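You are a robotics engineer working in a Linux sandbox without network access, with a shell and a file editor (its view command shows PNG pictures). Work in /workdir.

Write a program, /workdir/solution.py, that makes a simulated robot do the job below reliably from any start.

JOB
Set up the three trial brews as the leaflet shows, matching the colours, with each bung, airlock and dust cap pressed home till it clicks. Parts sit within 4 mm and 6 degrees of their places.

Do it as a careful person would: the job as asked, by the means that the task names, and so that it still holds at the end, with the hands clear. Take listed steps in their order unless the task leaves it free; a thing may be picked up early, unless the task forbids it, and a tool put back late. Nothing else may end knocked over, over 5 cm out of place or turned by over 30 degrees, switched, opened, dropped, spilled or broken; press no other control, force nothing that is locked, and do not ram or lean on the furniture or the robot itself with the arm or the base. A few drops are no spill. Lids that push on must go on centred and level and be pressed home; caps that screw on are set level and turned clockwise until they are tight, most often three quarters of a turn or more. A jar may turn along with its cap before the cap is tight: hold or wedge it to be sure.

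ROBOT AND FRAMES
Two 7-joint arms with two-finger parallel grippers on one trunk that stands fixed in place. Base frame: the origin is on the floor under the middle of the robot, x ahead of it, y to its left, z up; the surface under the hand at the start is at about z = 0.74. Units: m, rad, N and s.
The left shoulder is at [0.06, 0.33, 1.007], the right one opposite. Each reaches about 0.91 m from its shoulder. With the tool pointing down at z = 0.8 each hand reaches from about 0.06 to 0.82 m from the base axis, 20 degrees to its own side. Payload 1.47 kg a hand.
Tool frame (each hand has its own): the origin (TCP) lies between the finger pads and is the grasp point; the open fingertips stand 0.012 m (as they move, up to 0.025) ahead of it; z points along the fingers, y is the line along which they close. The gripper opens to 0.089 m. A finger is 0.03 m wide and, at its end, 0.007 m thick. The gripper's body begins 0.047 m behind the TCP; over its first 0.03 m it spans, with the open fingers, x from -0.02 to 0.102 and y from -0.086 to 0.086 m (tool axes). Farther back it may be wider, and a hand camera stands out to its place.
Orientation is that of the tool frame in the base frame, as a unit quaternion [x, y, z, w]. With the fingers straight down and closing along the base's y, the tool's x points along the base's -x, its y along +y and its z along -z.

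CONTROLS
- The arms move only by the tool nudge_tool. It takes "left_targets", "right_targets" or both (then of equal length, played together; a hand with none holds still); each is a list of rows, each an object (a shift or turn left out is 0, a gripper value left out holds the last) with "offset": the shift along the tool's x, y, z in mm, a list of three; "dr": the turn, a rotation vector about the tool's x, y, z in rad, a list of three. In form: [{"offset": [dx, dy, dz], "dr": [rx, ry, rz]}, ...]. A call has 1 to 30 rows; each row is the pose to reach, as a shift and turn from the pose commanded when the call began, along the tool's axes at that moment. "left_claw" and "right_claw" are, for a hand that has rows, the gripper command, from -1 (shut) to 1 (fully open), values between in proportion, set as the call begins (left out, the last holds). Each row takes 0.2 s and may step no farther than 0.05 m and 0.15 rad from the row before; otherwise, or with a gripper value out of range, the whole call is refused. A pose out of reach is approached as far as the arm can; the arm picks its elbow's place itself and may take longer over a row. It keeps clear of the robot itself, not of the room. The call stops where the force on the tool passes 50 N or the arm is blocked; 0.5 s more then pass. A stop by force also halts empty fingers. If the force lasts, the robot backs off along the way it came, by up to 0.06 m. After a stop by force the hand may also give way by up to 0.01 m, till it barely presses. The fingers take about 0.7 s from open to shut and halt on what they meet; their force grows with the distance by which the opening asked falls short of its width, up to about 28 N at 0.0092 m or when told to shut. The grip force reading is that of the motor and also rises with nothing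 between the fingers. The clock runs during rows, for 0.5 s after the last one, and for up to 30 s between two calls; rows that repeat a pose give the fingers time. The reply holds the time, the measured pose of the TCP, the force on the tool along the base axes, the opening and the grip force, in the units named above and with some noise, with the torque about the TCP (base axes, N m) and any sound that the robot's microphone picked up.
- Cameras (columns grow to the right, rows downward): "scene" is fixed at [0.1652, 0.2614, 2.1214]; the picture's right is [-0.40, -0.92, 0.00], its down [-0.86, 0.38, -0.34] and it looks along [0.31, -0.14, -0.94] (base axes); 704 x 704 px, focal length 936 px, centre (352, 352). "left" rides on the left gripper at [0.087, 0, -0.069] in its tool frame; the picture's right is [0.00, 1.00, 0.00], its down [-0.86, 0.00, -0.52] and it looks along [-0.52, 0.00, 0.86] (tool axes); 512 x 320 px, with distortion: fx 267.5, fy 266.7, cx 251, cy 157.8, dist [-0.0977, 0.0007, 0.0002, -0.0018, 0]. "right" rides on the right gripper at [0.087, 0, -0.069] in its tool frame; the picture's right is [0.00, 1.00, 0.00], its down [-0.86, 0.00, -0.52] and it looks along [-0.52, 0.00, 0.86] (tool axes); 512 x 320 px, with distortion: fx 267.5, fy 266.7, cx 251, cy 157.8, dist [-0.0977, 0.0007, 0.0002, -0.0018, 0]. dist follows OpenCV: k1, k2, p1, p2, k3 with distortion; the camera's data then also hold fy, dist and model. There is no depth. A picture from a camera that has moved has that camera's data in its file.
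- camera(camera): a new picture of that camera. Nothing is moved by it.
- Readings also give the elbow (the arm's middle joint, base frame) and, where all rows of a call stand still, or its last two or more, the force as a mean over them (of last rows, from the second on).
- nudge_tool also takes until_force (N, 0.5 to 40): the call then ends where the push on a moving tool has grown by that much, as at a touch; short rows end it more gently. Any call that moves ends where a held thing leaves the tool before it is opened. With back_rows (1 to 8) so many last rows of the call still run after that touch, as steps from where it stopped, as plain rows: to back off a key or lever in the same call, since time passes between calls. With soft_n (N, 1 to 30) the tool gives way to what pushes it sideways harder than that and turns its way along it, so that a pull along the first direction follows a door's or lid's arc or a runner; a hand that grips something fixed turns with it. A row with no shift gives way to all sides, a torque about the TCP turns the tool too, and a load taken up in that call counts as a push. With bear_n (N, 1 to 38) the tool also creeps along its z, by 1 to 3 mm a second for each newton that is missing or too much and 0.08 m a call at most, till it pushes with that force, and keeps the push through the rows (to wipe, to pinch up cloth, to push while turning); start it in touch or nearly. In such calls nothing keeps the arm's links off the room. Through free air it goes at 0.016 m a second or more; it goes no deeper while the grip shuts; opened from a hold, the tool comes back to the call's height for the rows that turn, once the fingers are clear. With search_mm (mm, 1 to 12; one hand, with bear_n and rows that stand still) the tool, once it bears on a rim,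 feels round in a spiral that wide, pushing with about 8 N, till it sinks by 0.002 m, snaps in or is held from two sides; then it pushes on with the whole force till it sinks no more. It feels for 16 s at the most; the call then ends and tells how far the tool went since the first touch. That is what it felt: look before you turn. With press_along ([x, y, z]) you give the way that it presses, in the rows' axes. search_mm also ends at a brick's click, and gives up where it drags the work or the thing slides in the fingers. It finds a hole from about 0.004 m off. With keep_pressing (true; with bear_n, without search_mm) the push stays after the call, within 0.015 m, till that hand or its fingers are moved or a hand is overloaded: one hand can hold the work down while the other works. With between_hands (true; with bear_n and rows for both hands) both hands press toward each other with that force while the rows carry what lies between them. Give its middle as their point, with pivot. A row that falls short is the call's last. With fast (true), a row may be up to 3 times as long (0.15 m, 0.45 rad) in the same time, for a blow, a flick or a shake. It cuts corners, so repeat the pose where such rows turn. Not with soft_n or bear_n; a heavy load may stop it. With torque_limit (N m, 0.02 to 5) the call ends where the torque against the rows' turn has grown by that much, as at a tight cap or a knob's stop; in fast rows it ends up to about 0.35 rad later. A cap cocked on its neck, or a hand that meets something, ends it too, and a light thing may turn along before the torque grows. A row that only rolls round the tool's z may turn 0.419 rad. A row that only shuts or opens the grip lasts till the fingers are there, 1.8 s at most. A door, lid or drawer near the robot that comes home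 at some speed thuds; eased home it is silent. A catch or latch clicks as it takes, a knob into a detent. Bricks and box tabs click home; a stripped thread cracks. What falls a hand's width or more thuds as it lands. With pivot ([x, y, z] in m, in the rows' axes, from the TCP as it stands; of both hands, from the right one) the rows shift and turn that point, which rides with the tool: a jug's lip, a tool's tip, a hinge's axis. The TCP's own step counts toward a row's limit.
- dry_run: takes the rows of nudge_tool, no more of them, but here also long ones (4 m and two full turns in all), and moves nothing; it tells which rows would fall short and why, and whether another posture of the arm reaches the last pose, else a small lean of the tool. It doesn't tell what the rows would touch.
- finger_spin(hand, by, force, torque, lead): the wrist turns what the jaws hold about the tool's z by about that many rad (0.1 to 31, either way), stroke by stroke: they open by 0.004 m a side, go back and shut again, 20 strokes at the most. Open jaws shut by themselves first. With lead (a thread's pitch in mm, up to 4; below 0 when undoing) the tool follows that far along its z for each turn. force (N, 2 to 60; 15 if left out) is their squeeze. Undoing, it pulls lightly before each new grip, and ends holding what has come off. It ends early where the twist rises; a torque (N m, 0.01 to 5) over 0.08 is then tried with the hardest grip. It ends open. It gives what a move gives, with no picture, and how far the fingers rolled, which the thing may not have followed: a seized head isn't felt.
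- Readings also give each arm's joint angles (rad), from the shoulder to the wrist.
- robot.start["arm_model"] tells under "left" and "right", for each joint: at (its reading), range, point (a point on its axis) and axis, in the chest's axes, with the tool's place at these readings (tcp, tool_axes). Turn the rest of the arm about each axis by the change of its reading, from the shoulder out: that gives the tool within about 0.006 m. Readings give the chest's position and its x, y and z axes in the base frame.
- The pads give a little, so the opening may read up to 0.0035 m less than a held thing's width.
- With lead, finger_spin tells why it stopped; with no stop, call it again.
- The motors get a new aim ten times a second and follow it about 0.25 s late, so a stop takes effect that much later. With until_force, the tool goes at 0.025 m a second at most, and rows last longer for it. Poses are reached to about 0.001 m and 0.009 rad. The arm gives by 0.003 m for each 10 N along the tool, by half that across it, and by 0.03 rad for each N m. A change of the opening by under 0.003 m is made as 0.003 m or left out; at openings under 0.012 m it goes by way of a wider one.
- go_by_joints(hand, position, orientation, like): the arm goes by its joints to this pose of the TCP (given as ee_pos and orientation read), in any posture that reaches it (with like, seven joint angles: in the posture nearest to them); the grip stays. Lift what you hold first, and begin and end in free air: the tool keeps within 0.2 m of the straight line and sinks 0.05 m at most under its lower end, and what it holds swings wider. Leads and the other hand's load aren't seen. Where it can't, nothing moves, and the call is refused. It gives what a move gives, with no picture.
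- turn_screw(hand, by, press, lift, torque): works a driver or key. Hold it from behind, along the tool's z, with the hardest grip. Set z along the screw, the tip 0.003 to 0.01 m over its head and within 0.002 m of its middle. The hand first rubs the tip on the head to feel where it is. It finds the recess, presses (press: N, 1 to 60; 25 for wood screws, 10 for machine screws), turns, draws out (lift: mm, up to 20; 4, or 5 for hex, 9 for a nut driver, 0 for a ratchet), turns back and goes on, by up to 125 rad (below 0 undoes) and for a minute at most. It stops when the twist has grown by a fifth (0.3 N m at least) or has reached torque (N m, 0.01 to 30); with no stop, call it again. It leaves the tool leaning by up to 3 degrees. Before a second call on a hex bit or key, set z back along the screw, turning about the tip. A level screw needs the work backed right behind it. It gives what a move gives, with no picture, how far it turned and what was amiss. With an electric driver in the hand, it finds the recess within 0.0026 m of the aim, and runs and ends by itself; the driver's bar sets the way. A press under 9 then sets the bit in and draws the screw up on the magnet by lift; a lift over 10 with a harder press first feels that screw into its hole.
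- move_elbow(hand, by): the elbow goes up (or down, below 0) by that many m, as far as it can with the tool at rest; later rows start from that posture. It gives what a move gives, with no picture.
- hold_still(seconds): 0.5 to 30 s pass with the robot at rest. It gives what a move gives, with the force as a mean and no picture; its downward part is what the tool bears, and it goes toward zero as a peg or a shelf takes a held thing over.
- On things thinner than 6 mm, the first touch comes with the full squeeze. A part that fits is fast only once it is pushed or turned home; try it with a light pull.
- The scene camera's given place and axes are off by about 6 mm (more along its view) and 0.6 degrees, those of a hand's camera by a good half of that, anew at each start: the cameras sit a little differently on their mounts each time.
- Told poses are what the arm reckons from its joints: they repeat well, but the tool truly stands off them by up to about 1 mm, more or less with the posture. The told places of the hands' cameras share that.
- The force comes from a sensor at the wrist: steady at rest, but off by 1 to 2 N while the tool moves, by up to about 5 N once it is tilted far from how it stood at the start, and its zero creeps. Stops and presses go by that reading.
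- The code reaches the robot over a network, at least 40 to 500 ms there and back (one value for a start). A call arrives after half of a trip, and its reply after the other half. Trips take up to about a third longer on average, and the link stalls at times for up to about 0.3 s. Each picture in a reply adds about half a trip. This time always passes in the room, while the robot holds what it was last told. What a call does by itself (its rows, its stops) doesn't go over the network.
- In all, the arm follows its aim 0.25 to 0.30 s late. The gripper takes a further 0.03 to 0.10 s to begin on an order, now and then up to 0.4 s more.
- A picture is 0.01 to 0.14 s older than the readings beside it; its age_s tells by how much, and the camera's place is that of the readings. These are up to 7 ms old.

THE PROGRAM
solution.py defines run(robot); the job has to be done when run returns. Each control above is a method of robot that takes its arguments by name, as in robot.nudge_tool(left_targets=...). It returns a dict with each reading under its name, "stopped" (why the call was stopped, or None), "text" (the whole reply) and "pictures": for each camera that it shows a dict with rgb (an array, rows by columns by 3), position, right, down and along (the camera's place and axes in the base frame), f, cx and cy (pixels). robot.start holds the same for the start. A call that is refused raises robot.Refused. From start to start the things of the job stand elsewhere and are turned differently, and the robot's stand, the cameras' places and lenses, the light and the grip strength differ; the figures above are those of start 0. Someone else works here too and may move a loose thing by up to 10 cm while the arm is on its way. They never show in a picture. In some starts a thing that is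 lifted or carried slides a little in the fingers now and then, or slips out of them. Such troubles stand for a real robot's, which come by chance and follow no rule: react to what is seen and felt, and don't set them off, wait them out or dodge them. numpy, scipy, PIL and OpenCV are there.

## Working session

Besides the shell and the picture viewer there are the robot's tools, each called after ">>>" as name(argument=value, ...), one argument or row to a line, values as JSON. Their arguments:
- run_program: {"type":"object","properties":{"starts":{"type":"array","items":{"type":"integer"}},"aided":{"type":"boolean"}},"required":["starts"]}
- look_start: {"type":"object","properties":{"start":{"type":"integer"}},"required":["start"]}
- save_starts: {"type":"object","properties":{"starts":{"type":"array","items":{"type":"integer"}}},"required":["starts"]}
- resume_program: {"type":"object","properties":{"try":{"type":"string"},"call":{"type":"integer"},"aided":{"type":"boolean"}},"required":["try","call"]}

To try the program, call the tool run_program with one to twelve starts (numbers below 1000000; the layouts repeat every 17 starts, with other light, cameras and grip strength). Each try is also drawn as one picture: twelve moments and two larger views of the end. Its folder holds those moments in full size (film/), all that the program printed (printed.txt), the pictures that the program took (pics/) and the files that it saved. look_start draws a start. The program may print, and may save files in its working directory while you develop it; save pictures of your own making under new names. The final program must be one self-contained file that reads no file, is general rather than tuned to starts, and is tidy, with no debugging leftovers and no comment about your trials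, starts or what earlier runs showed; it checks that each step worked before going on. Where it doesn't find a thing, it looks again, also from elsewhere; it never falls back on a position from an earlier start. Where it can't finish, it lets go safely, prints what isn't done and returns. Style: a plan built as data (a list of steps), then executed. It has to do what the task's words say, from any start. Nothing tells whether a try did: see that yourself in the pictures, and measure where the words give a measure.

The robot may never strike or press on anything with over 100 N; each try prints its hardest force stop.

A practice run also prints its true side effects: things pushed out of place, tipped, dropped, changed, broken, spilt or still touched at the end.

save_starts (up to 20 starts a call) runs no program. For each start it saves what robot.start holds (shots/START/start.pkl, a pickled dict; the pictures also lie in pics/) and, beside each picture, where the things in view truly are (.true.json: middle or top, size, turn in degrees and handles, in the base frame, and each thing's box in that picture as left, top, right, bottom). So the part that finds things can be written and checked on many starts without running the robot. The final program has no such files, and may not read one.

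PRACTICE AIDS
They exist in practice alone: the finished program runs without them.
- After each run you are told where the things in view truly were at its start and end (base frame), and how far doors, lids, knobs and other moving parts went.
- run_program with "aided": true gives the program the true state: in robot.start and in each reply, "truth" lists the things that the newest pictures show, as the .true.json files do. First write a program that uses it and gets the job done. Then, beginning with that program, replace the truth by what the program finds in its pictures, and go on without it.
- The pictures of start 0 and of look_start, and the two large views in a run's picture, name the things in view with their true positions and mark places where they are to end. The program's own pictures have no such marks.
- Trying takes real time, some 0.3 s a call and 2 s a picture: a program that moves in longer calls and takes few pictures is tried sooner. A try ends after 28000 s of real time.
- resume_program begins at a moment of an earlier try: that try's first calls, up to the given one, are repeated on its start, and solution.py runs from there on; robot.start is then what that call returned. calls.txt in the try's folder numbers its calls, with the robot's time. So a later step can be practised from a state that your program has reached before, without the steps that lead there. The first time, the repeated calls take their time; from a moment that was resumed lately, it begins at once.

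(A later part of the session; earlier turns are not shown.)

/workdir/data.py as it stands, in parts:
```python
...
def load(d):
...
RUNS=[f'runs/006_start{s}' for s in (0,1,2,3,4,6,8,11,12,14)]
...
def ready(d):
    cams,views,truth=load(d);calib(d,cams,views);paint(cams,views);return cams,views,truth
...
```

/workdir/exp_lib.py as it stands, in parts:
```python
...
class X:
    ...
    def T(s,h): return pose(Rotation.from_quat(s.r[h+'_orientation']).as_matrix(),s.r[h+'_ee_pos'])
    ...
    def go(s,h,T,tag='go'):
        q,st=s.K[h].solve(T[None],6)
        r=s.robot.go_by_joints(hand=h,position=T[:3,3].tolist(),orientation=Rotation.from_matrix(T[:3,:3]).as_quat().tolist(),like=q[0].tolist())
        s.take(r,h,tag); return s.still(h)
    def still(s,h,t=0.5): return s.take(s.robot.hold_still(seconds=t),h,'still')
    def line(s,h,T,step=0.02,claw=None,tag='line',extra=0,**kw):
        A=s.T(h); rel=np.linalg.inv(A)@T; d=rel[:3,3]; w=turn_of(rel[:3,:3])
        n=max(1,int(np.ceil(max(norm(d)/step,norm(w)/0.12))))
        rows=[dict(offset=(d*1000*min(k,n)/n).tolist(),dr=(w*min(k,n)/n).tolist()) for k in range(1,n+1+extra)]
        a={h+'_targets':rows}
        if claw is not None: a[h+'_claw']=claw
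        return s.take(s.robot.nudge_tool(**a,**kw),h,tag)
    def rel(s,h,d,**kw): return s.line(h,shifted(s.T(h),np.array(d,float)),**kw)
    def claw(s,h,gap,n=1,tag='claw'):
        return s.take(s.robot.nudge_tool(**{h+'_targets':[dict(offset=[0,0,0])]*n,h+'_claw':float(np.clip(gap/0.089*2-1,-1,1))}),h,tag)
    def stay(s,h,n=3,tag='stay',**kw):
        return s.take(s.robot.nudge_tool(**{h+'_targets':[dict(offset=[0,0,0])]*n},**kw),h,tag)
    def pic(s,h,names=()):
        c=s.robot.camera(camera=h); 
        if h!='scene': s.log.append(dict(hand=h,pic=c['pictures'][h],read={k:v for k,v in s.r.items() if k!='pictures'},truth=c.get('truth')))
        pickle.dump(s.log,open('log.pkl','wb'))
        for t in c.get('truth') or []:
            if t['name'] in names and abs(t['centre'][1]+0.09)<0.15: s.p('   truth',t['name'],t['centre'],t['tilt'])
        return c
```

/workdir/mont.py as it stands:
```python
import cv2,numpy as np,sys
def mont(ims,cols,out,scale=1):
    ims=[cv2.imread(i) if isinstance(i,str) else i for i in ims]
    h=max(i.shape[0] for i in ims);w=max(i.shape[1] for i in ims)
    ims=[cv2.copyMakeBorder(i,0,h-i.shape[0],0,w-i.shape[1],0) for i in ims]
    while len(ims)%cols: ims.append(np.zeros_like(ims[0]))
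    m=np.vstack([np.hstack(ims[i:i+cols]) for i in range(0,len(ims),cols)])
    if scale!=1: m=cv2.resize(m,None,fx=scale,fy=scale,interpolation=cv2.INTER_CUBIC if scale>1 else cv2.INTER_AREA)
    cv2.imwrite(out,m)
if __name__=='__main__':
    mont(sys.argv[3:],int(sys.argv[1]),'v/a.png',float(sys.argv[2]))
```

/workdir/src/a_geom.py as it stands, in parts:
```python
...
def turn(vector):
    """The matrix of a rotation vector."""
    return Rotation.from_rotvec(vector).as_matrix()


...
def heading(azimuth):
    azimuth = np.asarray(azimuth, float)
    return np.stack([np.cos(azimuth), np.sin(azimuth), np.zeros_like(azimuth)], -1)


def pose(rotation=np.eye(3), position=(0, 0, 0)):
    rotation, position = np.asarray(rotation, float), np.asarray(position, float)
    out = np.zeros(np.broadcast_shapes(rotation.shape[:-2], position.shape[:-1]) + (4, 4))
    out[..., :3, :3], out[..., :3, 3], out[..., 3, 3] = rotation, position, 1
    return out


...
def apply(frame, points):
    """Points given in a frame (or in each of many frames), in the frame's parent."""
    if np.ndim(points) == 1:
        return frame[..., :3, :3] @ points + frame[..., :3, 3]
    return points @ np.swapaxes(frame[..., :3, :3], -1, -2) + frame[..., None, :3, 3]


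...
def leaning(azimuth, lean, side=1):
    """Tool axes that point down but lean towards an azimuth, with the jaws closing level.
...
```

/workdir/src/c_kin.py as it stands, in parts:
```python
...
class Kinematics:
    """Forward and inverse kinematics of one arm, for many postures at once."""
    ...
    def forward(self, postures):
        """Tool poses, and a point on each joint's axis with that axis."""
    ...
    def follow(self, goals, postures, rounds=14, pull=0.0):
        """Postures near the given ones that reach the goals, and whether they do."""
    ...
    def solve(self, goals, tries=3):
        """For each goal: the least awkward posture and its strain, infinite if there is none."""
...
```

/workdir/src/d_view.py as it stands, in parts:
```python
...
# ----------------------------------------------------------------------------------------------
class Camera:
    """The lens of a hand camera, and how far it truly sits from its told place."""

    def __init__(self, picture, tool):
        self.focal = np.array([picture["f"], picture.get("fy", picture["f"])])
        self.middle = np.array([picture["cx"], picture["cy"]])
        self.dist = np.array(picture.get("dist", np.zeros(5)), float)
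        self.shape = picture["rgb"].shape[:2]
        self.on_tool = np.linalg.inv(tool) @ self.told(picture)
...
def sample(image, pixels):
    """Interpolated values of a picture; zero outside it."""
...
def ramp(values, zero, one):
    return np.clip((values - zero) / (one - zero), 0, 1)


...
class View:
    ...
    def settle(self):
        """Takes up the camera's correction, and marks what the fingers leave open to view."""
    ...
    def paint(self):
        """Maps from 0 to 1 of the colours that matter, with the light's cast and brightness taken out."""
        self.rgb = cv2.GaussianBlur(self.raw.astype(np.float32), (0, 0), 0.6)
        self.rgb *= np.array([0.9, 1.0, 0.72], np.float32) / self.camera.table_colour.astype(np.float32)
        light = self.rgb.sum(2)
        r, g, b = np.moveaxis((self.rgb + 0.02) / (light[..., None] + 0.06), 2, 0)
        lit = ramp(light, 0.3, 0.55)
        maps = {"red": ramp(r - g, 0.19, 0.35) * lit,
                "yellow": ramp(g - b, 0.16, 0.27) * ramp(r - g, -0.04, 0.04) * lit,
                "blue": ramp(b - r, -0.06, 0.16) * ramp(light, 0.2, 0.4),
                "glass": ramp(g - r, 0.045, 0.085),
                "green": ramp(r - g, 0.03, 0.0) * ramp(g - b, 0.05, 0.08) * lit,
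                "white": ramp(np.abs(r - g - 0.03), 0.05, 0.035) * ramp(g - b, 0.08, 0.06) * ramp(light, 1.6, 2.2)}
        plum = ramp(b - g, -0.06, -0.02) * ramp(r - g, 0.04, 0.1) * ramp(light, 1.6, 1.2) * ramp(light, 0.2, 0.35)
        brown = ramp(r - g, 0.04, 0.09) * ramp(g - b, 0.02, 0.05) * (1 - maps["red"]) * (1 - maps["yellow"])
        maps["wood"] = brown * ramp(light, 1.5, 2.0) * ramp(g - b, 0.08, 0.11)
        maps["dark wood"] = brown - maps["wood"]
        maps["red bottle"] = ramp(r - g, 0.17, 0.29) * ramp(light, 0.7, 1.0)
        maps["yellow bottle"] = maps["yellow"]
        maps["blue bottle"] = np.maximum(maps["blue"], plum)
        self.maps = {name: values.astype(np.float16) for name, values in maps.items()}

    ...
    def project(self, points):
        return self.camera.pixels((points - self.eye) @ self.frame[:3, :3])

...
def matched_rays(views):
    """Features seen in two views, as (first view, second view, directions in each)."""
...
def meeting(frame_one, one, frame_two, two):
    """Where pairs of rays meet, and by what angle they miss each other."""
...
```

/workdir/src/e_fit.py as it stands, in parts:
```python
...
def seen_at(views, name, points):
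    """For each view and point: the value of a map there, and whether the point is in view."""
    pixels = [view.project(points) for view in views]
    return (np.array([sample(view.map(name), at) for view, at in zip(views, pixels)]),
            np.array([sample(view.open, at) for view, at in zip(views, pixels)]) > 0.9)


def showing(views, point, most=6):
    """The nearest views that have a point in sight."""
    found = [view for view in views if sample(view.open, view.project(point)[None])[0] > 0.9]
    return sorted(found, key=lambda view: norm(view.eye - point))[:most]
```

```bash
cd /workdir && cat runs/012_start10*/out.txt | grep -v "^still\|0.555, -0.097, 0." | sed 's/stopped in row.*asked.*//' | cut -c1-330; python3 mont.py 3 1.0 $(ls runs/012_start10/pics/*right.png | tail -6)
```

```text
stay right 236.1 [0.4959, -0.0359, 0.9306] F [-1.6, -1.1, 7.6] M [-0.13, 0.05, -0.01] gap 0.0299 27.5 stop None ['the right tool went since the first touch: [0.0058, 0.002, 0.0006]'] {'the right tool went since the first touch': [0.0058, 0.002, 0.0006]}
   truth trial bottle [0.491, -0.034, 0.823] 3
   truth bored bung [0.495, -0.036, 0.904] 3
stay right 239.2 [0.4954, -0.0348, 0.915] F [-3.9, -1.8, 13.7] M [-0.12, 0.23, 0.02] gap 0.0292 27.7 stop None [] {}
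   truth trial bottle [0.491, -0.035, 0.822] 2
   truth bored bung [0.494, -0.035, 0.893] 3
claw right 241.2 [0.4951, -0.0347, 0.915] F [0.4, -0.1, 0.0] M [0.01, 0.05, 0.02] gap 0.0444 0.1 stop None [] {}
line right 243.3 [0.4956, -0.0369, 1.0259] F [0.3, -0.2, -0.5] M [0.02, 0.04, 0.0] gap 0.0444 0.1 stop None [] {}
   truth trial bottle [0.489, -0.035, 0.821] 0
   truth bored bung [0.489, -0.035, 0.892] 1
go right 246.3 [0.4495, -0.3498, 1.0306] F [-0.1, 0.1, 0.0] M [-0.02, -0.01, 0.02] gap 0.0444 0.1 stop None [] {}
go right 249.2 [0.4612, -0.4018, 0.8299] F [-0.2, -0.1, -0.2] M [0.01, -0.02, 0.0] gap 0.0444 0.0 stop None [] {}
line right 252.3 [0.4612, -0.4019, 0.7663] F [-0.1, 0.0, 0.1] M [0.0, -0.02, 0.0] gap 0.0444 0.0 stop None [] {}
claw right 253.7 [0.4607, -0.4023, 0.7664] F [0.2, 0.0, 0.0] M [-0.01, 0.0, 0.0] gap 0.0297 27.7 stop None [] {}
line right 258.1 [0.4606, -0.4028, 1.0162] F [0.2, -0.3, -0.2] M [0.04, 0.03, 0.01] gap 0.0297 28.0 stop None [] {}
(array([[-0.45786986,  0.28808077,  0.16997417,  2.95905   , -1.11209912,
        -1.45806   , -0.12532971],
       [ 0.37512408,  0.41323002,  0.03281373,  2.60383078, -0.41842384,
        -1.45125537,  0.03872392]]), array([       inf, 0.88701788]))
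```

View /workdir/v/a.png

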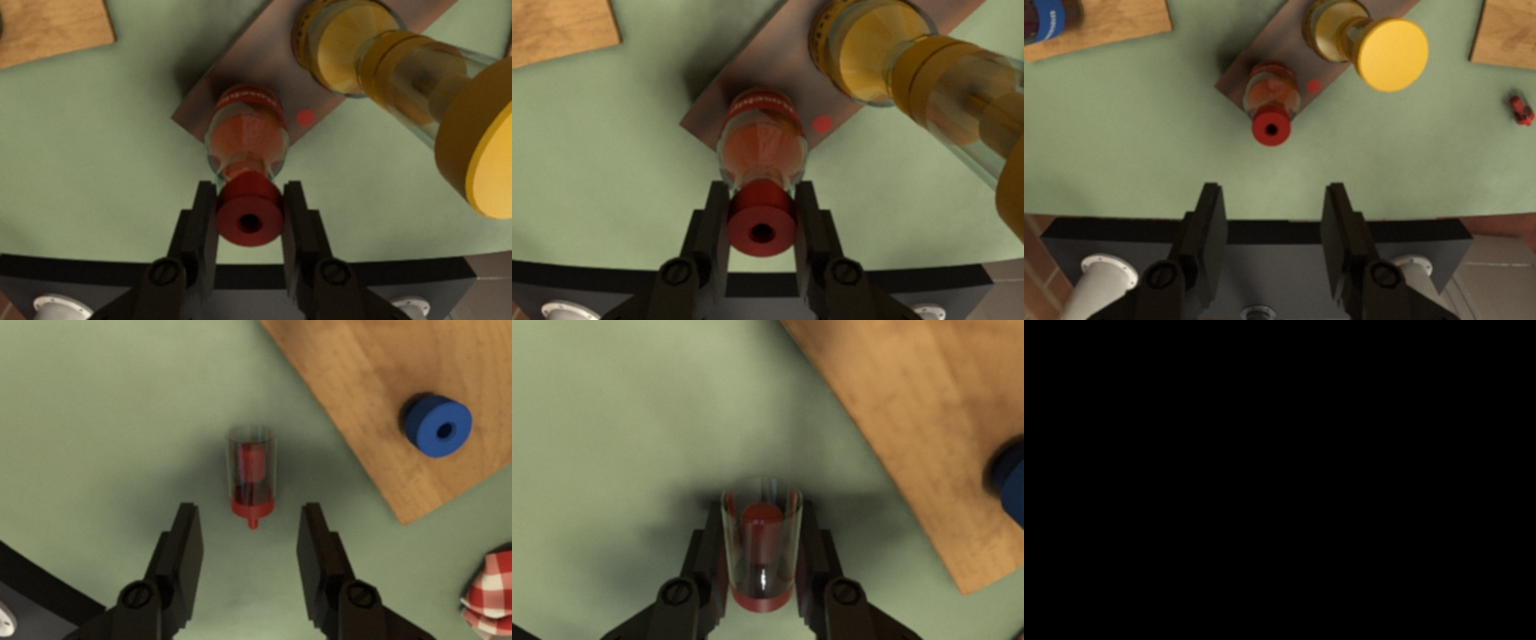

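```bash
cd /workdir
cat > t.py <<'E'
exec(open('data.py').read())
st=pickle.load(open('shots/10/start.pkl','rb'))
K=Kinematics(st['arm_model']['right'],pose(np.array(st['chest axes']).T,st['chest position']))
log=pickle.load(open('runs/012_start10/log.pkl','rb'))
q0=np.array(log[-1]['read']['right_joint angles']);print(q0)
T0=K.forward(q0)[0][0];T0[2,3]+=0.25
q0=K.follow(T0[None],q0[None])[0][0]
R=leaning(np.radians(47),np.radians(90));W=np.array([0.488,-0.034,0])
q1,s=K.solve(pose(R,W+[0,0,1.02]-0.0115*R[:,2])[None],6);print(q0,q1,s,st['arm_model']['right']['range'])
qs=q0+np.linspace(0,1,11)[:,None]*(q1[0]-q0);T,P,A=K.forward(qs)
print(np.c_[T[:,:3,3],P[:,3],P[:,5]])
E
python3 t.py
```

```text
[-0.173  0.195 -0.005  2.478  0.003  0.471 -1.054]
[-0.1688 -0.2333 -0.0087  2.1422 -0.0018  1.235  -1.0501] [[ 0.363   0.3187  0.0221  2.654  -0.4424 -1.4148  0.066 ]] [0.9154] [[-3.05433, 3.05433], [-2.02458, 2.05949], [-3.05433, 3.05433], [-0.05236, 3.15905], [-3.05433, 3.05433], [-1.65806, 3.10669], [-3.05433, 3.05433]]
[[ 0.4611 -0.4024  1.0167  0.0435 -0.3277  1.3042  0.3869 -0.3892  1.2637]
 [ 0.5116 -0.3925  0.9955  0.0598 -0.3303  1.3046  0.3998 -0.3717  1.2274]
 [ 0.5558 -0.3716  0.9802  0.0762 -0.3312  1.3042  0.4079 -0.3528  1.191 ]
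 [ 0.5914 -0.3397  0.9702  0.0926 -0.3303  1.3028  0.4111 -0.3332  1.155 ]
 [ 0.6158 -0.2981  0.9651  0.1088 -0.3277  1.3006  0.4095 -0.3135  1.1198]
 [ 0.6269 -0.2495  0.9645  0.1247 -0.3234  1.2975  0.4033 -0.2944  1.0857]
 [ 0.6234 -0.1974  0.9681  0.1399 -0.3174  1.2934  0.3927 -0.2765  1.0531]
 [ 0.6051 -0.1463  0.9757  0.1545 -0.3099  1.2885  0.3781 -0.2603  1.0224]
 [ 0.5733 -0.1007  0.9871  0.1681 -0.3008  1.2828  0.3601 -0.2463  0.9938]
 [ 0.5304 -0.0649  1.0021  0.1807 -0.2904  1.2762  0.339  -0.235   0.9677]
 [ 0.4802 -0.0424  1.02    0.1921 -0.2787  1.2688  0.3155 -0.2264  0.9442]]
```

```bash
cd /workdir && grep -n " 236\.\| 239\." runs/012_start10*/calls.txt | cut -c1-200; cat > exp2.py <<'E'
N=('trial bottle','bored bung','airlock','dust cap')
def run(robot):
    if 'right_ee_pos' not in robot.start: robot.start=robot.hold_still(seconds=0.5)
    x=X(robot); D=leaning(0.,0.)
    W=np.array([0.489,-0.035,0])
    x.stay('right',15,bear_n=30); x.pic('right',N)
    x.claw('right',0.045); x.rel('right',[0,0,0.12]); x.pic('right',N)
    a=np.radians(50); R=leaning(a,0.); B=np.array([0.455,-0.41,0])+heading(a)*0.010
    x.go('right',pose(R,[0.45,-0.35,1.03]));x.go('right',pose(R,B+[0,0,0.83])); x.pic('right')
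    x.line('right',pose(R,B+[0,0,0.7665])); x.claw('right',0); x.pic('right')
    x.rel('right',[0,0,0.25]); R=leaning(np.radians(47),np.radians(90))
    x.go('right',pose(leaning(np.radians(47),np.radians(50)),[0.55,-0.22,1.03]))
    x.go('right',pose(R,W+[0,0,1.02]-0.0115*R[:,2])); x.pic('right',N)
    x.line('right',pose(R,W+[0,0,0.907+0.046]-0.0115*R[:,2]));x.still('right'); x.pic('right',N)
    x.rel('right',[0,0,-0.012],until_force=2); x.pic('right',N)
    x.stay('right',3,bear_n=30,search_mm=4,press_along=[-1,0,0]); x.pic('right',N)
    x.stay('right',20,bear_n=30,press_along=[-1,0,0]); x.pic('right',N)
    x.claw('right',0.05); x.rel('right',[0,0,0.08]); x.pic('right',N)
E
cat src/a_geom.py src/c_kin.py model10.py exp_lib.py exp2.py > solution.py
```

```text
140:140 236.1 s nudge_tool
141:141 236.3 s camera
142:142 239.2 s nudge_tool
143:143 239.4 s camera
```

>>> resume_program(
  try="runs/012_start10",
  call=142,
  aided=true,
)

```text
start 10: the program ran to its end; ended at 305 s after 31 calls; force stops 0; side effects: none; picture: runs/013_start10/film.png
truly, at the start (base frame, m): bottle holder middle [0.554, -0.097, 0.76], turned -43.0 degrees; trial bottle middle [0.704, 0.166, 0.817], turned 92.0 degrees; trial bottle middle [0.553, 0.119, 0.817], turned 160.0 degrees; trial bottle middle [0.58, 0.22, 0.817], turned 76.0 degrees; bored bung middle [0.543, -0.511, 0.764], turned 27.0 degrees; airlock middle [0.455, -0.41, 0.755], turned -38.0 degrees; dust cap middle [0.639, -0.356, 0.756], turned 96.0 degrees; bored bung middle [0.571, -0.367, 0.764], turned 3.0 degrees; airlock middle [0.703, -0.41, 0.788], turned -90.0 degrees; dust cap middle [0.653, -0.487, 0.756], turned 171.0 degrees; bored bung middle [0.562, -0.438,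 0.764], turned 6.0 degrees; airlock middle [0.773, -0.48, 0.755], turned 0.0 degrees; dust cap middle [0.636, -0.294, 0.754], turned -144.0 degrees; airlock board middle [0.628, -0.41, 0.756], turned -90.0 degrees; bottle board middle [0.633, 0.207, 0.745], turned -83.0 degrees
truly, at the end (base frame, m): bottle holder middle [0.554, -0.097, 0.76], turned -43.0 degrees; trial bottle middle [0.489, -0.035, 0.821], turned 94.0 degrees; trial bottle middle [0.58, 0.22, 0.817], turned 76.0 degrees; bored bung middle [0.489, -0.035, 0.889], turned 37.0 degrees; airlock middle [0.489, -0.035, 0.919], turned -34.0 degrees; dust cap middle [0.639, -0.356, 0.756], turned 96.0 degrees; dust cap middle [0.554, -0.096, 0.954], turned 173.0 degrees; bored bung middle [0.562, -0.438, 0.764], turned 6.0 degrees; airlock middle [0.773, -0.48, 0.755], turned 0.0 degrees; dust cap middle [0.636, -0.294, 0.754], turned -144.0 degrees; bottle board middle [0.633, 0.207, 0.745], turned -83.0 degrees
```

```bash
cd /workdir && cat runs/013_start10*/out.txt | grep -v "^still\|0.555, -0.097, 0." | sed 's/stopped in row.*asked.*//' | cut -c1-330; python3 mont.py 3 1.0 $(ls runs/013_start10/pics/*right.png | tail -6)
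```

```text
stay right 243.2 [0.4975, -0.0343, 0.9152] F [-8.5, -4.5, 30.1] M [-0.39, 0.41, 0.0] gap 0.0292 27.9 stop None [] {}
   truth trial bottle [0.493, -0.035, 0.823] 3
   truth bored bung [0.496, -0.034, 0.893] 3
claw right 245.5 [0.4967, -0.0343, 0.9153] F [0.2, -0.1, 0.0] M [0.01, 0.03, 0.01] gap 0.0444 0.0 stop None [] {}
line right 247.5 [0.4962, -0.0368, 1.0153] F [0.3, 0.3, 0.2] M [-0.05, 0.05, 0.0] gap 0.0444 0.1 stop None [] {}
   truth trial bottle [0.489, -0.036, 0.821] 0
   truth bored bung [0.489, -0.036, 0.892] 0
go right 250.6 [0.4499, -0.3496, 1.0298] F [0.2, -0.1, 0.1] M [0.01, 0.02, 0.0] gap 0.0444 0.1 stop None [] {}
go right 253.5 [0.4608, -0.4025, 0.8295] F [0.1, -0.2, 0.0] M [0.02, 0.03, 0.01] gap 0.0444 0.1 stop None [] {}
line right 256.6 [0.4612, -0.4019, 0.7666] F [0.1, -0.2, 0.0] M [0.01, 0.01, 0.01] gap 0.0444 0.1 stop None [] {}
claw right 258.3 [0.461, -0.4021, 0.7667] F [0.0, -0.1, 0.1] M [0.0, 0.0, 0.01] gap 0.0292 27.6 stop None [] {}
line right 262.8 [0.4618, -0.4028, 1.0153] F [-0.2, 0.0, -0.1] M [-0.01, -0.03, 0.02] gap 0.0292 27.6 stop None [] {}
go right 265.0 [0.5504, -0.2202, 1.03] F [0.1, -0.3, -0.8] M [0.08, -0.06, 0.01] gap 0.0292 27.5 stop None [] {}
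go right 271.6 [0.482, -0.0435, 1.0197] F [-0.2, 0.0, -0.5] M [0.03, -0.05, -0.07] gap 0.0292 27.3 stop None [] {}
   truth trial bottle [0.489, -0.036, 0.821] 0
   truth trial bottle [0.551, -0.092, 0.824] 7
   truth bored bung [0.489, -0.036, 0.892] 0
   truth airlock [0.489, -0.034, 1.01] 1
   truth bored bung [0.545, -0.085, 0.891] 8
   truth airlock [0.542, -0.082, 0.921] 8
   truth dust cap [0.539, -0.079, 0.955] 8
line right 274.9 [0.4802, -0.0438, 0.9524] F [0.0, -0.1, -0.8] M [0.07, -0.08, -0.01] gap 0.0292 27.7 stop None [] {}
   truth trial bottle [0.489, -0.036, 0.821] 0
   truth trial bottle [0.551, -0.092, 0.824] 7
   truth bored bung [0.489, -0.036, 0.892] 0
   truth airlock [0.488, -0.035, 0.943] 0
   truth bored bung [0.545, -0.085, 0.891] 8
   truth airlock [0.542, -0.082, 0.921] 8
   truth dust cap [0.539, -0.079, 0.955] 8
line right 277.7 [0.4809, -0.044, 0.9405] F [0.3, 0.2, -0.4] M [0.02, -0.05, -0.02] gap 0.0292 28.2 stop None [] {}
   truth trial bottle [0.489, -0.036, 0.821] 0
   truth bored bung [0.489, -0.036, 0.892] 0
   truth airlock [0.488, -0.035, 0.931] 0
   truth airlock [0.555, -0.096, 0.919] 1
   truth dust cap [0.555, -0.096, 0.954] 1
stay right 295.8 [0.4806, -0.0437, 0.9334] F [1.5, -1.1, 8.1] M [0.02, -0.12, -0.07] gap 0.0292 27.9 stop None ['the right tool went since the first touch: [-0.0001, 0.0002, -0.0003]'] {'the right tool went since the first touch': [-0.0001, 0.0002, -0.0003]}
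   truth trial bottle [0.489, -0.035, 0.821] 0
   truth bored bung [0.489, -0.035, 0.892] 0
   truth airlock [0.488, -0.035, 0.924] 1
   truth airlock [0.555, -0.096, 0.919] 1
   truth dust cap [0.554, -0.096, 0.954] 1
stay right 300.9 [0.4809, -0.0438, 0.9277] F [1.1, -0.7, 28.9] M [0.16, -0.11, -0.12] gap 0.0292 27.4 stop None ['heard: snap, snap'] {'heard': 'snap, snap'}
   truth trial bottle [0.489, -0.035, 0.821] 0
   truth bored bung [0.489, -0.035, 0.889] 0
   truth airlock [0.488, -0.035, 0.919] 1
   truth airlock [0.555, -0.096, 0.919] 1
   truth dust cap [0.554, -0.096, 0.954] 1
claw right 302.9 [0.481, -0.0439, 0.9278] F [0.0, 0.6, 0.0] M [0.01, -0.01, -0.09] gap 0.0499 0.0 stop None [] {}
line right 304.6 [0.4818, -0.041, 0.9896] F [0.0, 0.6, -0.5] M [0.07, -0.07, -0.09] gap 0.0499 0.1 stop None [] {}
   truth trial bottle [0.489, -0.035, 0.821] 0
   truth bored bung [0.489, -0.035, 0.889] 0
   truth airlock [0.489, -0.035, 0.919] 0
   truth airlock [0.555, -0.096, 0.919] 1
   truth dust cap [0.554, -0.096, 0.954] 1
```

View /workdir/v/a.png

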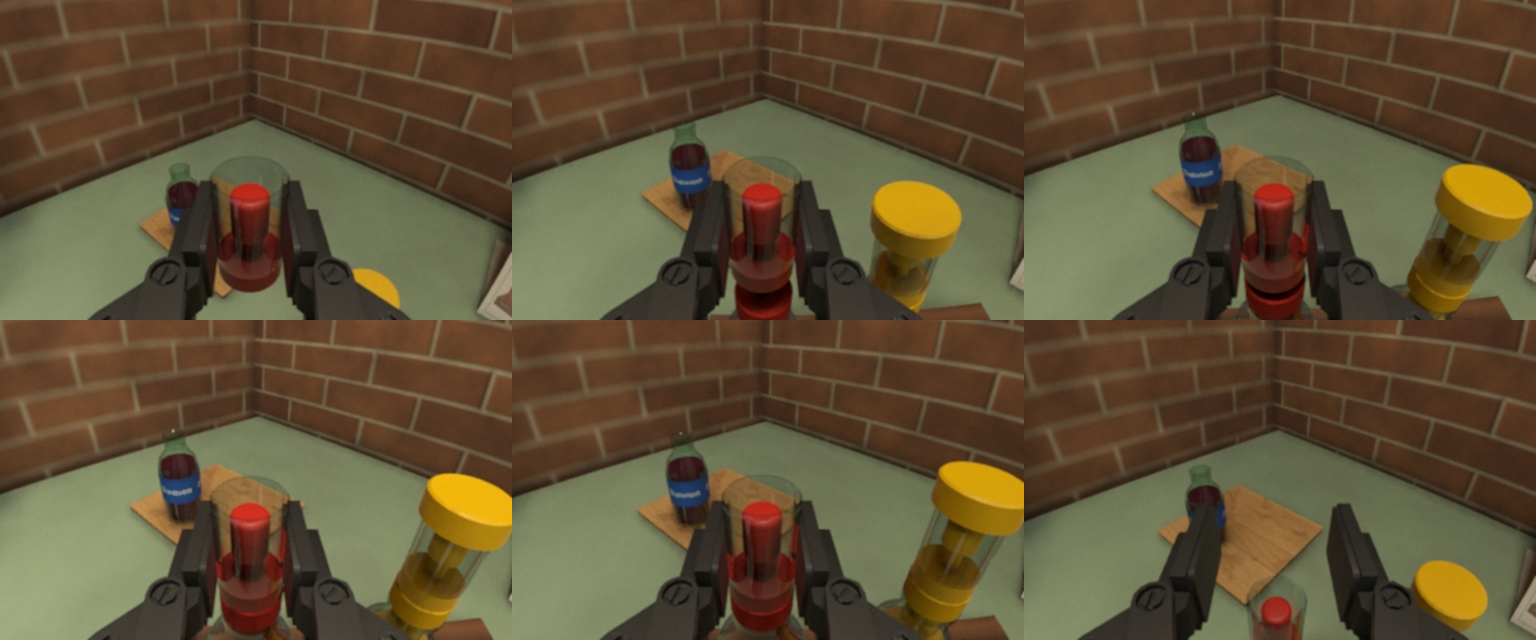

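```bash
cd /workdir
cat >> src/d_view.py <<'E'
def calibrate(views):
    """Finds how the cameras truly sit on their mounts. Returns the points of the features used."""
    pairs, cameras = matched_rays(views), list({id(view.camera): view.camera for view in views}.values())
    owner = [cameras.index(view.camera) for view in views]
    doubt = np.r_[np.tile([0.004] * 3 + [0.006] * 3, len(cameras)), np.tile([0.0004] * 3 + [0.0008] * 3, len(views))]
    spread = np.kron(np.c_[np.eye(len(cameras))[owner], np.eye(len(views))], np.eye(6))
    errors, probes = np.zeros(len(doubt)), np.vstack([np.zeros(6), 1e-6 * np.eye(6)])
    for scale in (20, 8, 4, 2, 1.5, 1.5):
        frames = [view.told @ pose(turn(error[3:] + probes[:, 3:]), error[:3] + probes[:, :3])
                  for view, error in zip(views, (spread @ errors).reshape(-1, 6))]
        normal, pull, found = np.zeros((len(spread), len(spread))), np.zeros(len(spread)), [np.zeros((0, 3))]
        for i, j, one, two in pairs:
            points, miss = meeting(frames[i][0], one, frames[j][0], two)
            slopes = np.array([meeting(frame, one, frames[j][0], two)[1] for frame in frames[i][1:]]
                              + [meeting(frames[i][0], one, frame, two)[1] for frame in frames[j][1:]])
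            slopes, miss = (slopes - miss) / 1e-6 / RAY_NOISE, miss / RAY_NOISE
            weight = 1 / (1 + (miss / scale) ** 2) ** 2
            own = np.r_[6 * i:6 * i + 6, 6 * j:6 * j + 6]
            normal[np.ix_(own, own)] += (slopes * weight) @ slopes.T
            pull[own] += slopes @ (weight * miss)
            found.append(points[np.abs(miss) < 2])
        errors -= np.linalg.solve(spread.T @ normal @ spread + np.diag(doubt ** -2.0),
                                  spread.T @ pull + errors / doubt ** 2)
    for camera, error in zip(cameras, errors.reshape(-1, 6)):
        camera.error = error
        own = [view for view in views if view.camera is camera]
        pixels = np.concatenate([view.raw[view.open > 0][::7] for view in own]).astype(float)
        red, green, blue = pixels.T
        camera.table_colour = np.median(pixels[(green > 0.95 * red) & (green > 1.15 * blue) & (green > 60)], 0)
    for view in views:
        view.settle()
    return np.concatenate(found)


E
sed -i 's/^class Camera:/RAY_NOISE = 0.0011                                                  # rad, of a feature in a picture\n\n\nclass Camera:/' src/d_view.py
cat > t.py <<'E'
exec(open('data.py').read())
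import json
for s in range(17):
    T={}
    for f in glob.glob(f'shots/{s}/pics/*.true.json'):
        for t in json.load(open(f)): T[t['name']]=t
    print(s,[(k[:9],T[k]['centre'][:2],T[k]['yaw']) for k in ('trial brew leaflet','airlock board','bottle board','bottle holder') if k in T])
print(T.get('trial brew leaflet'))
old=pickle.load(open('cal.pkl','rb'));P={}
for d in RUNS:
    cams,views,truth=load(d);t0=time.time();pts=calibrate(views);P[d]=pts
    e=np.concatenate([c.error for c in cams.values()])
    L=[t for t in truth if 'leaflet' in t['name']]
    if L:
        c=np.array(L[0]['centre']);m=(pts[:,2]>0.79)&(np.abs(pts[:,1]-c[1])<0.21)&(np.abs(pts[:,0]-c[0]+0.0965-(pts[:,2]-0.74)*0.53)<0.02)
        p=pts[m];A=np.c_[np.ones(len(p)),p[:,2]-0.74,p[:,1]-c[1]]
        x=least_squares(lambda x:A@x-(p[:,0]-c[0]),[-.09,.5,0],loss='cauchy',f_scale=.001).x
    print(d[-7:],round(time.time()-t0,1),len(pts),(1000*(e-old[d][:12])).round(1),m.sum(),x,L[0]['size'] if L else None)
    old[d]=e
pickle.dump(old,open('cal.pkl','wb'));pickle.dump(P,open('pts.pkl','wb'))
E
python3 t.py
```

```text
Traceback (most recent call last):
  File "/workdir/t.py", line 6, in <module>
    for t in json.load(open(f)): T[t['name']]=t
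                                   ~^^^^^^^^
TypeError: string indices must be integers, not 'str'
```

```bash
cd /workdir && sed -i "s/for t in json.load(open(f)): T/for t in json.load(open(f))['things']: T/" t.py && python3 t.py
```

```text
0 [('bottle bo', [0.689, 0.339], -75.0), ('bottle ho', [0.663, -0.006], 9.0)]
1 [('bottle bo', [0.637, 0.387], -95.0), ('bottle ho', [0.67, 0.103], 178.0)]
2 [('airlock b', [0.678, -0.322], -92.0), ('bottle bo', [0.623, 0.293], -87.0), ('bottle ho', [0.58, 0.042], -155.0)]
3 [('bottle ho', [0.674, -0.069], -96.0)]
4 [('airlock b', [0.579, -0.202], -118.0), ('bottle bo', [0.565, 0.39], -90.0), ('bottle ho', [0.521, 0.057], -7.0)]
5 [('airlock b', [0.576, -0.395], -91.0), ('bottle bo', [0.545, 0.191], -97.0), ('bottle ho', [0.617, -0.102], 103.0)]
6 [('bottle bo', [0.617, 0.341], -99.0), ('bottle ho', [0.497, 0.052], -139.0)]
7 [('airlock b', [0.55, -0.283], -80.0), ('bottle bo', [0.52, 0.328], -73.0), ('bottle ho', [0.542, 0.01], -61.0)]
8 [('bottle bo', [0.668, 0.34], -90.0), ('bottle ho', [0.612, 0.065], -158.0)]
9 [('airlock b', [0.677, -0.36], -90.0), ('bottle bo', [0.681, 0.196], -107.0), ('bottle ho', [0.65, -0.061], -159.0)]
10 [('airlock b', [0.628, -0.41], -90.0), ('bottle bo', [0.633, 0.207], -83.0), ('bottle ho', [0.554, -0.097], -43.0)]
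11 [('airlock b', [0.578, -0.41], -90.0), ('bottle bo', [0.542, 0.19], -82.0), ('bottle ho', [0.591, -0.053], 177.0)]
12 [('trial bre', [0.827, -0.249], -92.0), ('airlock b', [0.578, -0.26], -90.0), ('bottle bo', [0.568, 0.34], -90.0), ('bottle ho', [0.434, 0.002], -161.0)]
13 [('airlock b', [0.657, -0.21], -98.0), ('bottle ho', [0.625, 0.091], -12.0)]
14 [('airlock b', [0.678, -0.21], -90.0), ('bottle bo', [0.668, 0.39], -90.0), ('bottle ho', [0.605, 0.114], 76.0)]
15 [('airlock b', [0.555, -0.298], -94.0), ('bottle bo', [0.534, 0.267], -116.0), ('bottle ho', [0.587, 0.041], 173.0)]
16 [('airlock b', [0.628, -0.21], -90.0), ('bottle bo', [0.621, 0.392], -76.0), ('bottle ho', [0.546, 0.043], 24.0)]
None
_start0 1.1 1192 [ 0.1 -0.   0.  -0.  -0.2  0.2  0.1  0.1  0.2  0.2 -0.1 -0. ] 270 [-0.1002  0.5742  0.0012] [0.42, 0.193, 0.265]
_start1 1.0 926 [ 0.  -0.  -0.  -0.1 -0.1  0.   0.1 -0.1  0.1 -0.3 -0.1 -0. ] 155 [-0.1015  0.5813 -0.0139] [0.42, 0.193, 0.265]
_start2 1.1 1324 [ 0.1 -0.2 -0.3 -0.4 -0.2  0.2  0.   0.1 -0.1  0.1 -0.1  0.2] 136 [-0.0983  0.5826  0.0094] [0.42, 0.193, 0.265]
_start3 0.9 594 [-0.2 -0.3  0.2 -0.   0.5  0.6  0.1 -0.1  0.3 -0.  -0.2  0.3] 17 [-0.096   0.5035  0.0471] [0.42, 0.193, 0.265]
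_start4 1.1 1299 [ 0.1 -0.  -0.1 -0.2 -0.1 -0.2  0.   0.   0.   0.  -0.  -0.3] 341 [-0.1     0.5741 -0.0153] [0.42, 0.193, 0.265]
_start6 1.0 1041 [-0.1 -0.1  0.  -0.2  0.2  0.   0.  -0.   0.   0.  -0.1  0. ] 290 [-0.0989  0.5696  0.0297] [0.42, 0.193, 0.265]
_start8 1.0 1629 [ 0.  -0.  -0.1 -0.1 -0.1  0.2  0.1 -0.2  0.3 -0.3 -0.1 -0.7] 263 [-0.097   0.581  -0.1009] [0.42, 0.193, 0.265]
start11 0.9 1031 [-0.   0.1 -0.1  0.1  0.1  0.1  0.  -0.  -0.1 -0.1 -0.1  0.1] 347 [-0.0983  0.5676  0.0164] [0.42, 0.193, 0.265]
start12 1.1 1747 [ 0.   0.1  0.1  0.4 -0.1  0.2 -0.1 -0.   0.1 -0.   0.1  0.5] 568 [-0.0991  0.57    0.0274] [0.42, 0.193, 0.265]
start14 1.0 1293 [-0.   0.   0.   0.   0.1  0.2  0.1  0.   0.1  0.1 -0.1 -0.1] 159 [-0.1015  0.5881  0.0049] [0.42, 0.193, 0.265]
```

```bash
cd /workdir && cat > t.py <<'E'
exec(open('data.py').read())
ims=[]
for d in RUNS:
    cams,views,truth=ready(d)
    X,Y=np.meshgrid(np.arange(1.1,0.25,-.004),np.arange(0.7,-0.9,-.004),indexing='ij')
    def mos(name,z):
        v,s=seen_at(views,name,np.stack([X,Y,0*X+z],-1));return (v*s).sum(0)/np.maximum(s.sum(0),1)
    im=np.stack([mos('white',0.76),mos('green',0.74)*0.4+mos('wood',0.75),mos('dark wood',0.78)+mos('wood',0.75)],-1)
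    ims.append((np.clip(im,0,1)*255).astype('u1'))
mont(ims,3,'v/a.png',1.2)
E
python3 t.py
```

```text
(no output)
```

View /workdir/v/a.png

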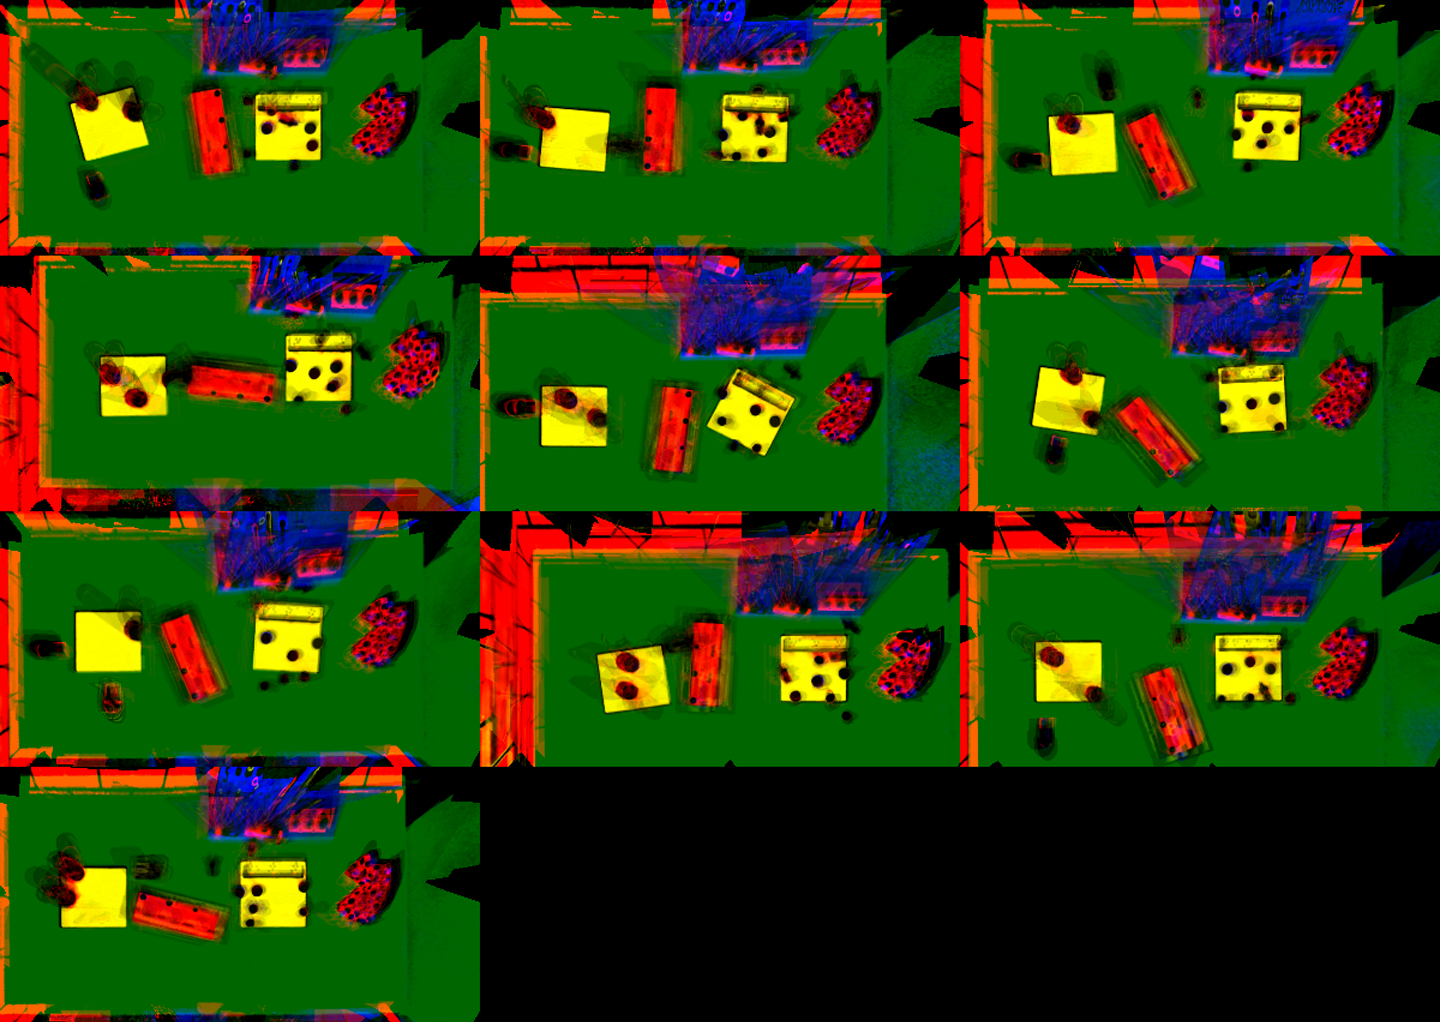

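```bash
cd /workdir && cat > t.py <<'E'
exec(open('data.py').read())
for d in RUNS:
    cams,views,truth=ready(d)
    L=[t for t in truth if 'leaflet' in t['name']][0];F=pose(turn([0,0,np.radians(L['yaw']+90)]),L['centre'][:2]+[0.74])
    u,s=np.meshgrid(np.linspace(-.2,.2,60),np.linspace(0.01,0.29,40))
    P=apply(F,np.stack([-0.0995+s*.5,u,s*.866],-1).reshape(-1,3));Q=apply(F,np.stack([-0.105-s*.1,u,s*0],-1).reshape(-1,3))
    o=[]
    for pts in (P,Q):
        c=np.concatenate([sample(v.rgb,v.project(pts))[sample(v.open,v.project(pts))>.9] for v in views]);l=c.sum(1);r,g,b=((c+.02)/(l[:,None]+.06)).T
        m=(np.abs(r-g)<0.07)&(g-b<0.15)&(l>1)
        o+=[np.percentile(x[m],[10,50,90]).round(3) for x in (r-g,g-b,l)]
    print(d[-7:],L['yaw'],*o)
E
python3 t.py
```

```text
_start0 -90.0 [0.006 0.012 0.033] [0.059 0.069 0.081] [1.948 3.31  3.914] [-0.041 -0.037 -0.03 ] [0.106 0.112 0.116] [1.954 2.405 2.721]
_start1 -89.0 [0.003 0.009 0.032] [0.055 0.069 0.082] [1.884 3.209 3.867] [-0.045 -0.04  -0.034] [0.105 0.112 0.117] [2.236 2.47  2.74 ]
_start2 -91.0 [0.002 0.011 0.03 ] [0.057 0.067 0.079] [2.016 3.199 3.673] [-0.043 -0.039 -0.034] [0.1   0.106 0.11 ] [2.013 2.522 2.744]
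_start3 -93.0 [0.006 0.013 0.038] [0.058 0.068 0.081] [1.999 3.105 3.708] [-0.041 -0.036 -0.03 ] [0.104 0.108 0.112] [2.092 2.449 2.748]
_start4 -89.0 [0.004 0.012 0.03 ] [0.057 0.066 0.076] [1.971 3.395 3.845] [-0.043 -0.038 -0.034] [0.103 0.109 0.114] [2.234 2.59  2.801]
_start6 -92.0 [0.006 0.014 0.032] [0.058 0.069 0.082] [2.024 3.395 3.944] [-0.04  -0.035 -0.005] [0.102 0.108 0.115] [2.049 2.523 2.823]
_start8 -85.0 [0.001 0.013 0.036] [0.059 0.069 0.083] [1.953 3.238 3.855] [-0.043 -0.038 -0.032] [0.1   0.106 0.112] [1.732 2.419 2.752]
start11 -91.0 [0.007 0.012 0.034] [0.066 0.071 0.082] [1.881 3.194 3.765] [-0.043 -0.039 -0.034] [0.104 0.109 0.113] [1.693 2.47  2.902]
start12 -92.0 [0.002 0.012 0.035] [0.059 0.071 0.084] [2.063 3.461 3.965] [-0.042 -0.037 -0.023] [0.103 0.109 0.117] [2.21  2.538 2.791]
start14 -90.0 [0.006 0.012 0.038] [0.053 0.07  0.082] [1.955 3.341 3.932] [-0.043 -0.038 -0.029] [0.105 0.111 0.117] [1.806 2.452 2.745]
```

```bash
cd /workdir && python3 - <<'E'
s=open('src/d_view.py').read()
a=s.index('                "green": ramp');b=s.index('        plum =')
s=s[:a]+'''                "green": ramp(r - 2 * g + b, -0.09, -0.12) * ramp(r - g, 0.01, -0.01) * lit,
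                "white": ramp(r - 2 * g + b, -0.115, -0.085) * ramp(np.abs(r - g - 0.01), 0.05, 0.035)
                * ramp(light, 1.2, 1.8)}
'''+s[b:]
open('src/d_view.py','w').write(s)
E
cat > t.py <<'E'
exec(open('data.py').read())
acc={}
for d in RUNS:
    cams,views,truth=ready(d)
    for key,name,z,hx,hy in (('h','bottle holder',0.78,.16,.07),('a','airlock board',0.772,.13,.13),('b','airlock board',0.75,.13,.13)):
        L=[t for t in truth if t['name']==name][0];F=pose(turn([0,0,np.radians(L['yaw'])]),L['centre'][:2]+[z])
        X,Y=np.meshgrid(np.arange(-hx,hx,.0005),np.arange(hy,-hy,-.0005));P=apply(F,np.stack([X,Y,0*X],-1).reshape(-1,3))
        vs=showing(views,F[:3,3],5)
        c=np.array([np.where(sample(v.open,v.project(P))[:,None]>.9,sample(v.rgb,v.project(P)),np.nan) for v in vs])
        acc.setdefault(key,[]).append(np.nanmedian(c,0).reshape(*X.shape,3))
out=[]
for k,(hx,hy) in (('h',(.16,.07)),('a',(.13,.13)),('b',(.13,.13))):
    m=np.nanmedian(acc[k],0);im=np.clip(m*150,0,255).astype('u1')[...,::-1].copy()
    for x in np.arange(-.16,.161,.01):
        c=int(round((x+hx)/.0005));r=int(round((hy-x)/.0005));L=12 if round(x*100)%5==0 else 5
        cv2.line(im,(c,0),(c,L),(255,255,255));cv2.line(im,(0,r),(L,r),(255,255,255))
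    out.append(im)
    if k=='h':
        X,Y=np.meshgrid(np.arange(-hx,hx,.0005),np.arange(hy,-hy,-.0005));r,g,b=np.moveaxis(m/m.sum(2,keepdims=True),2,0)
        for n,w in (('red',r-g>.27),('yellow',g-b>.22),('blue',b-r>.05)):
            w&=(np.abs(Y)<.048)&(np.abs(X)<.138);print(n,X[w].mean(),Y[w].mean(),np.sqrt(w.sum()/np.pi)*.0005)
mont(out,2,'v/a.png',1.2)
E
python3 t.py 2>&1 | grep -v Warn
```

```text
red -0.05961517295597475 -0.020628930817610136 0.010060941497019325
yellow 0.03288596491228087 -0.0358908991228071 0.00851907589177983
blue 0.123076178960097 -0.03610580411124556 0.008112371352970642
```

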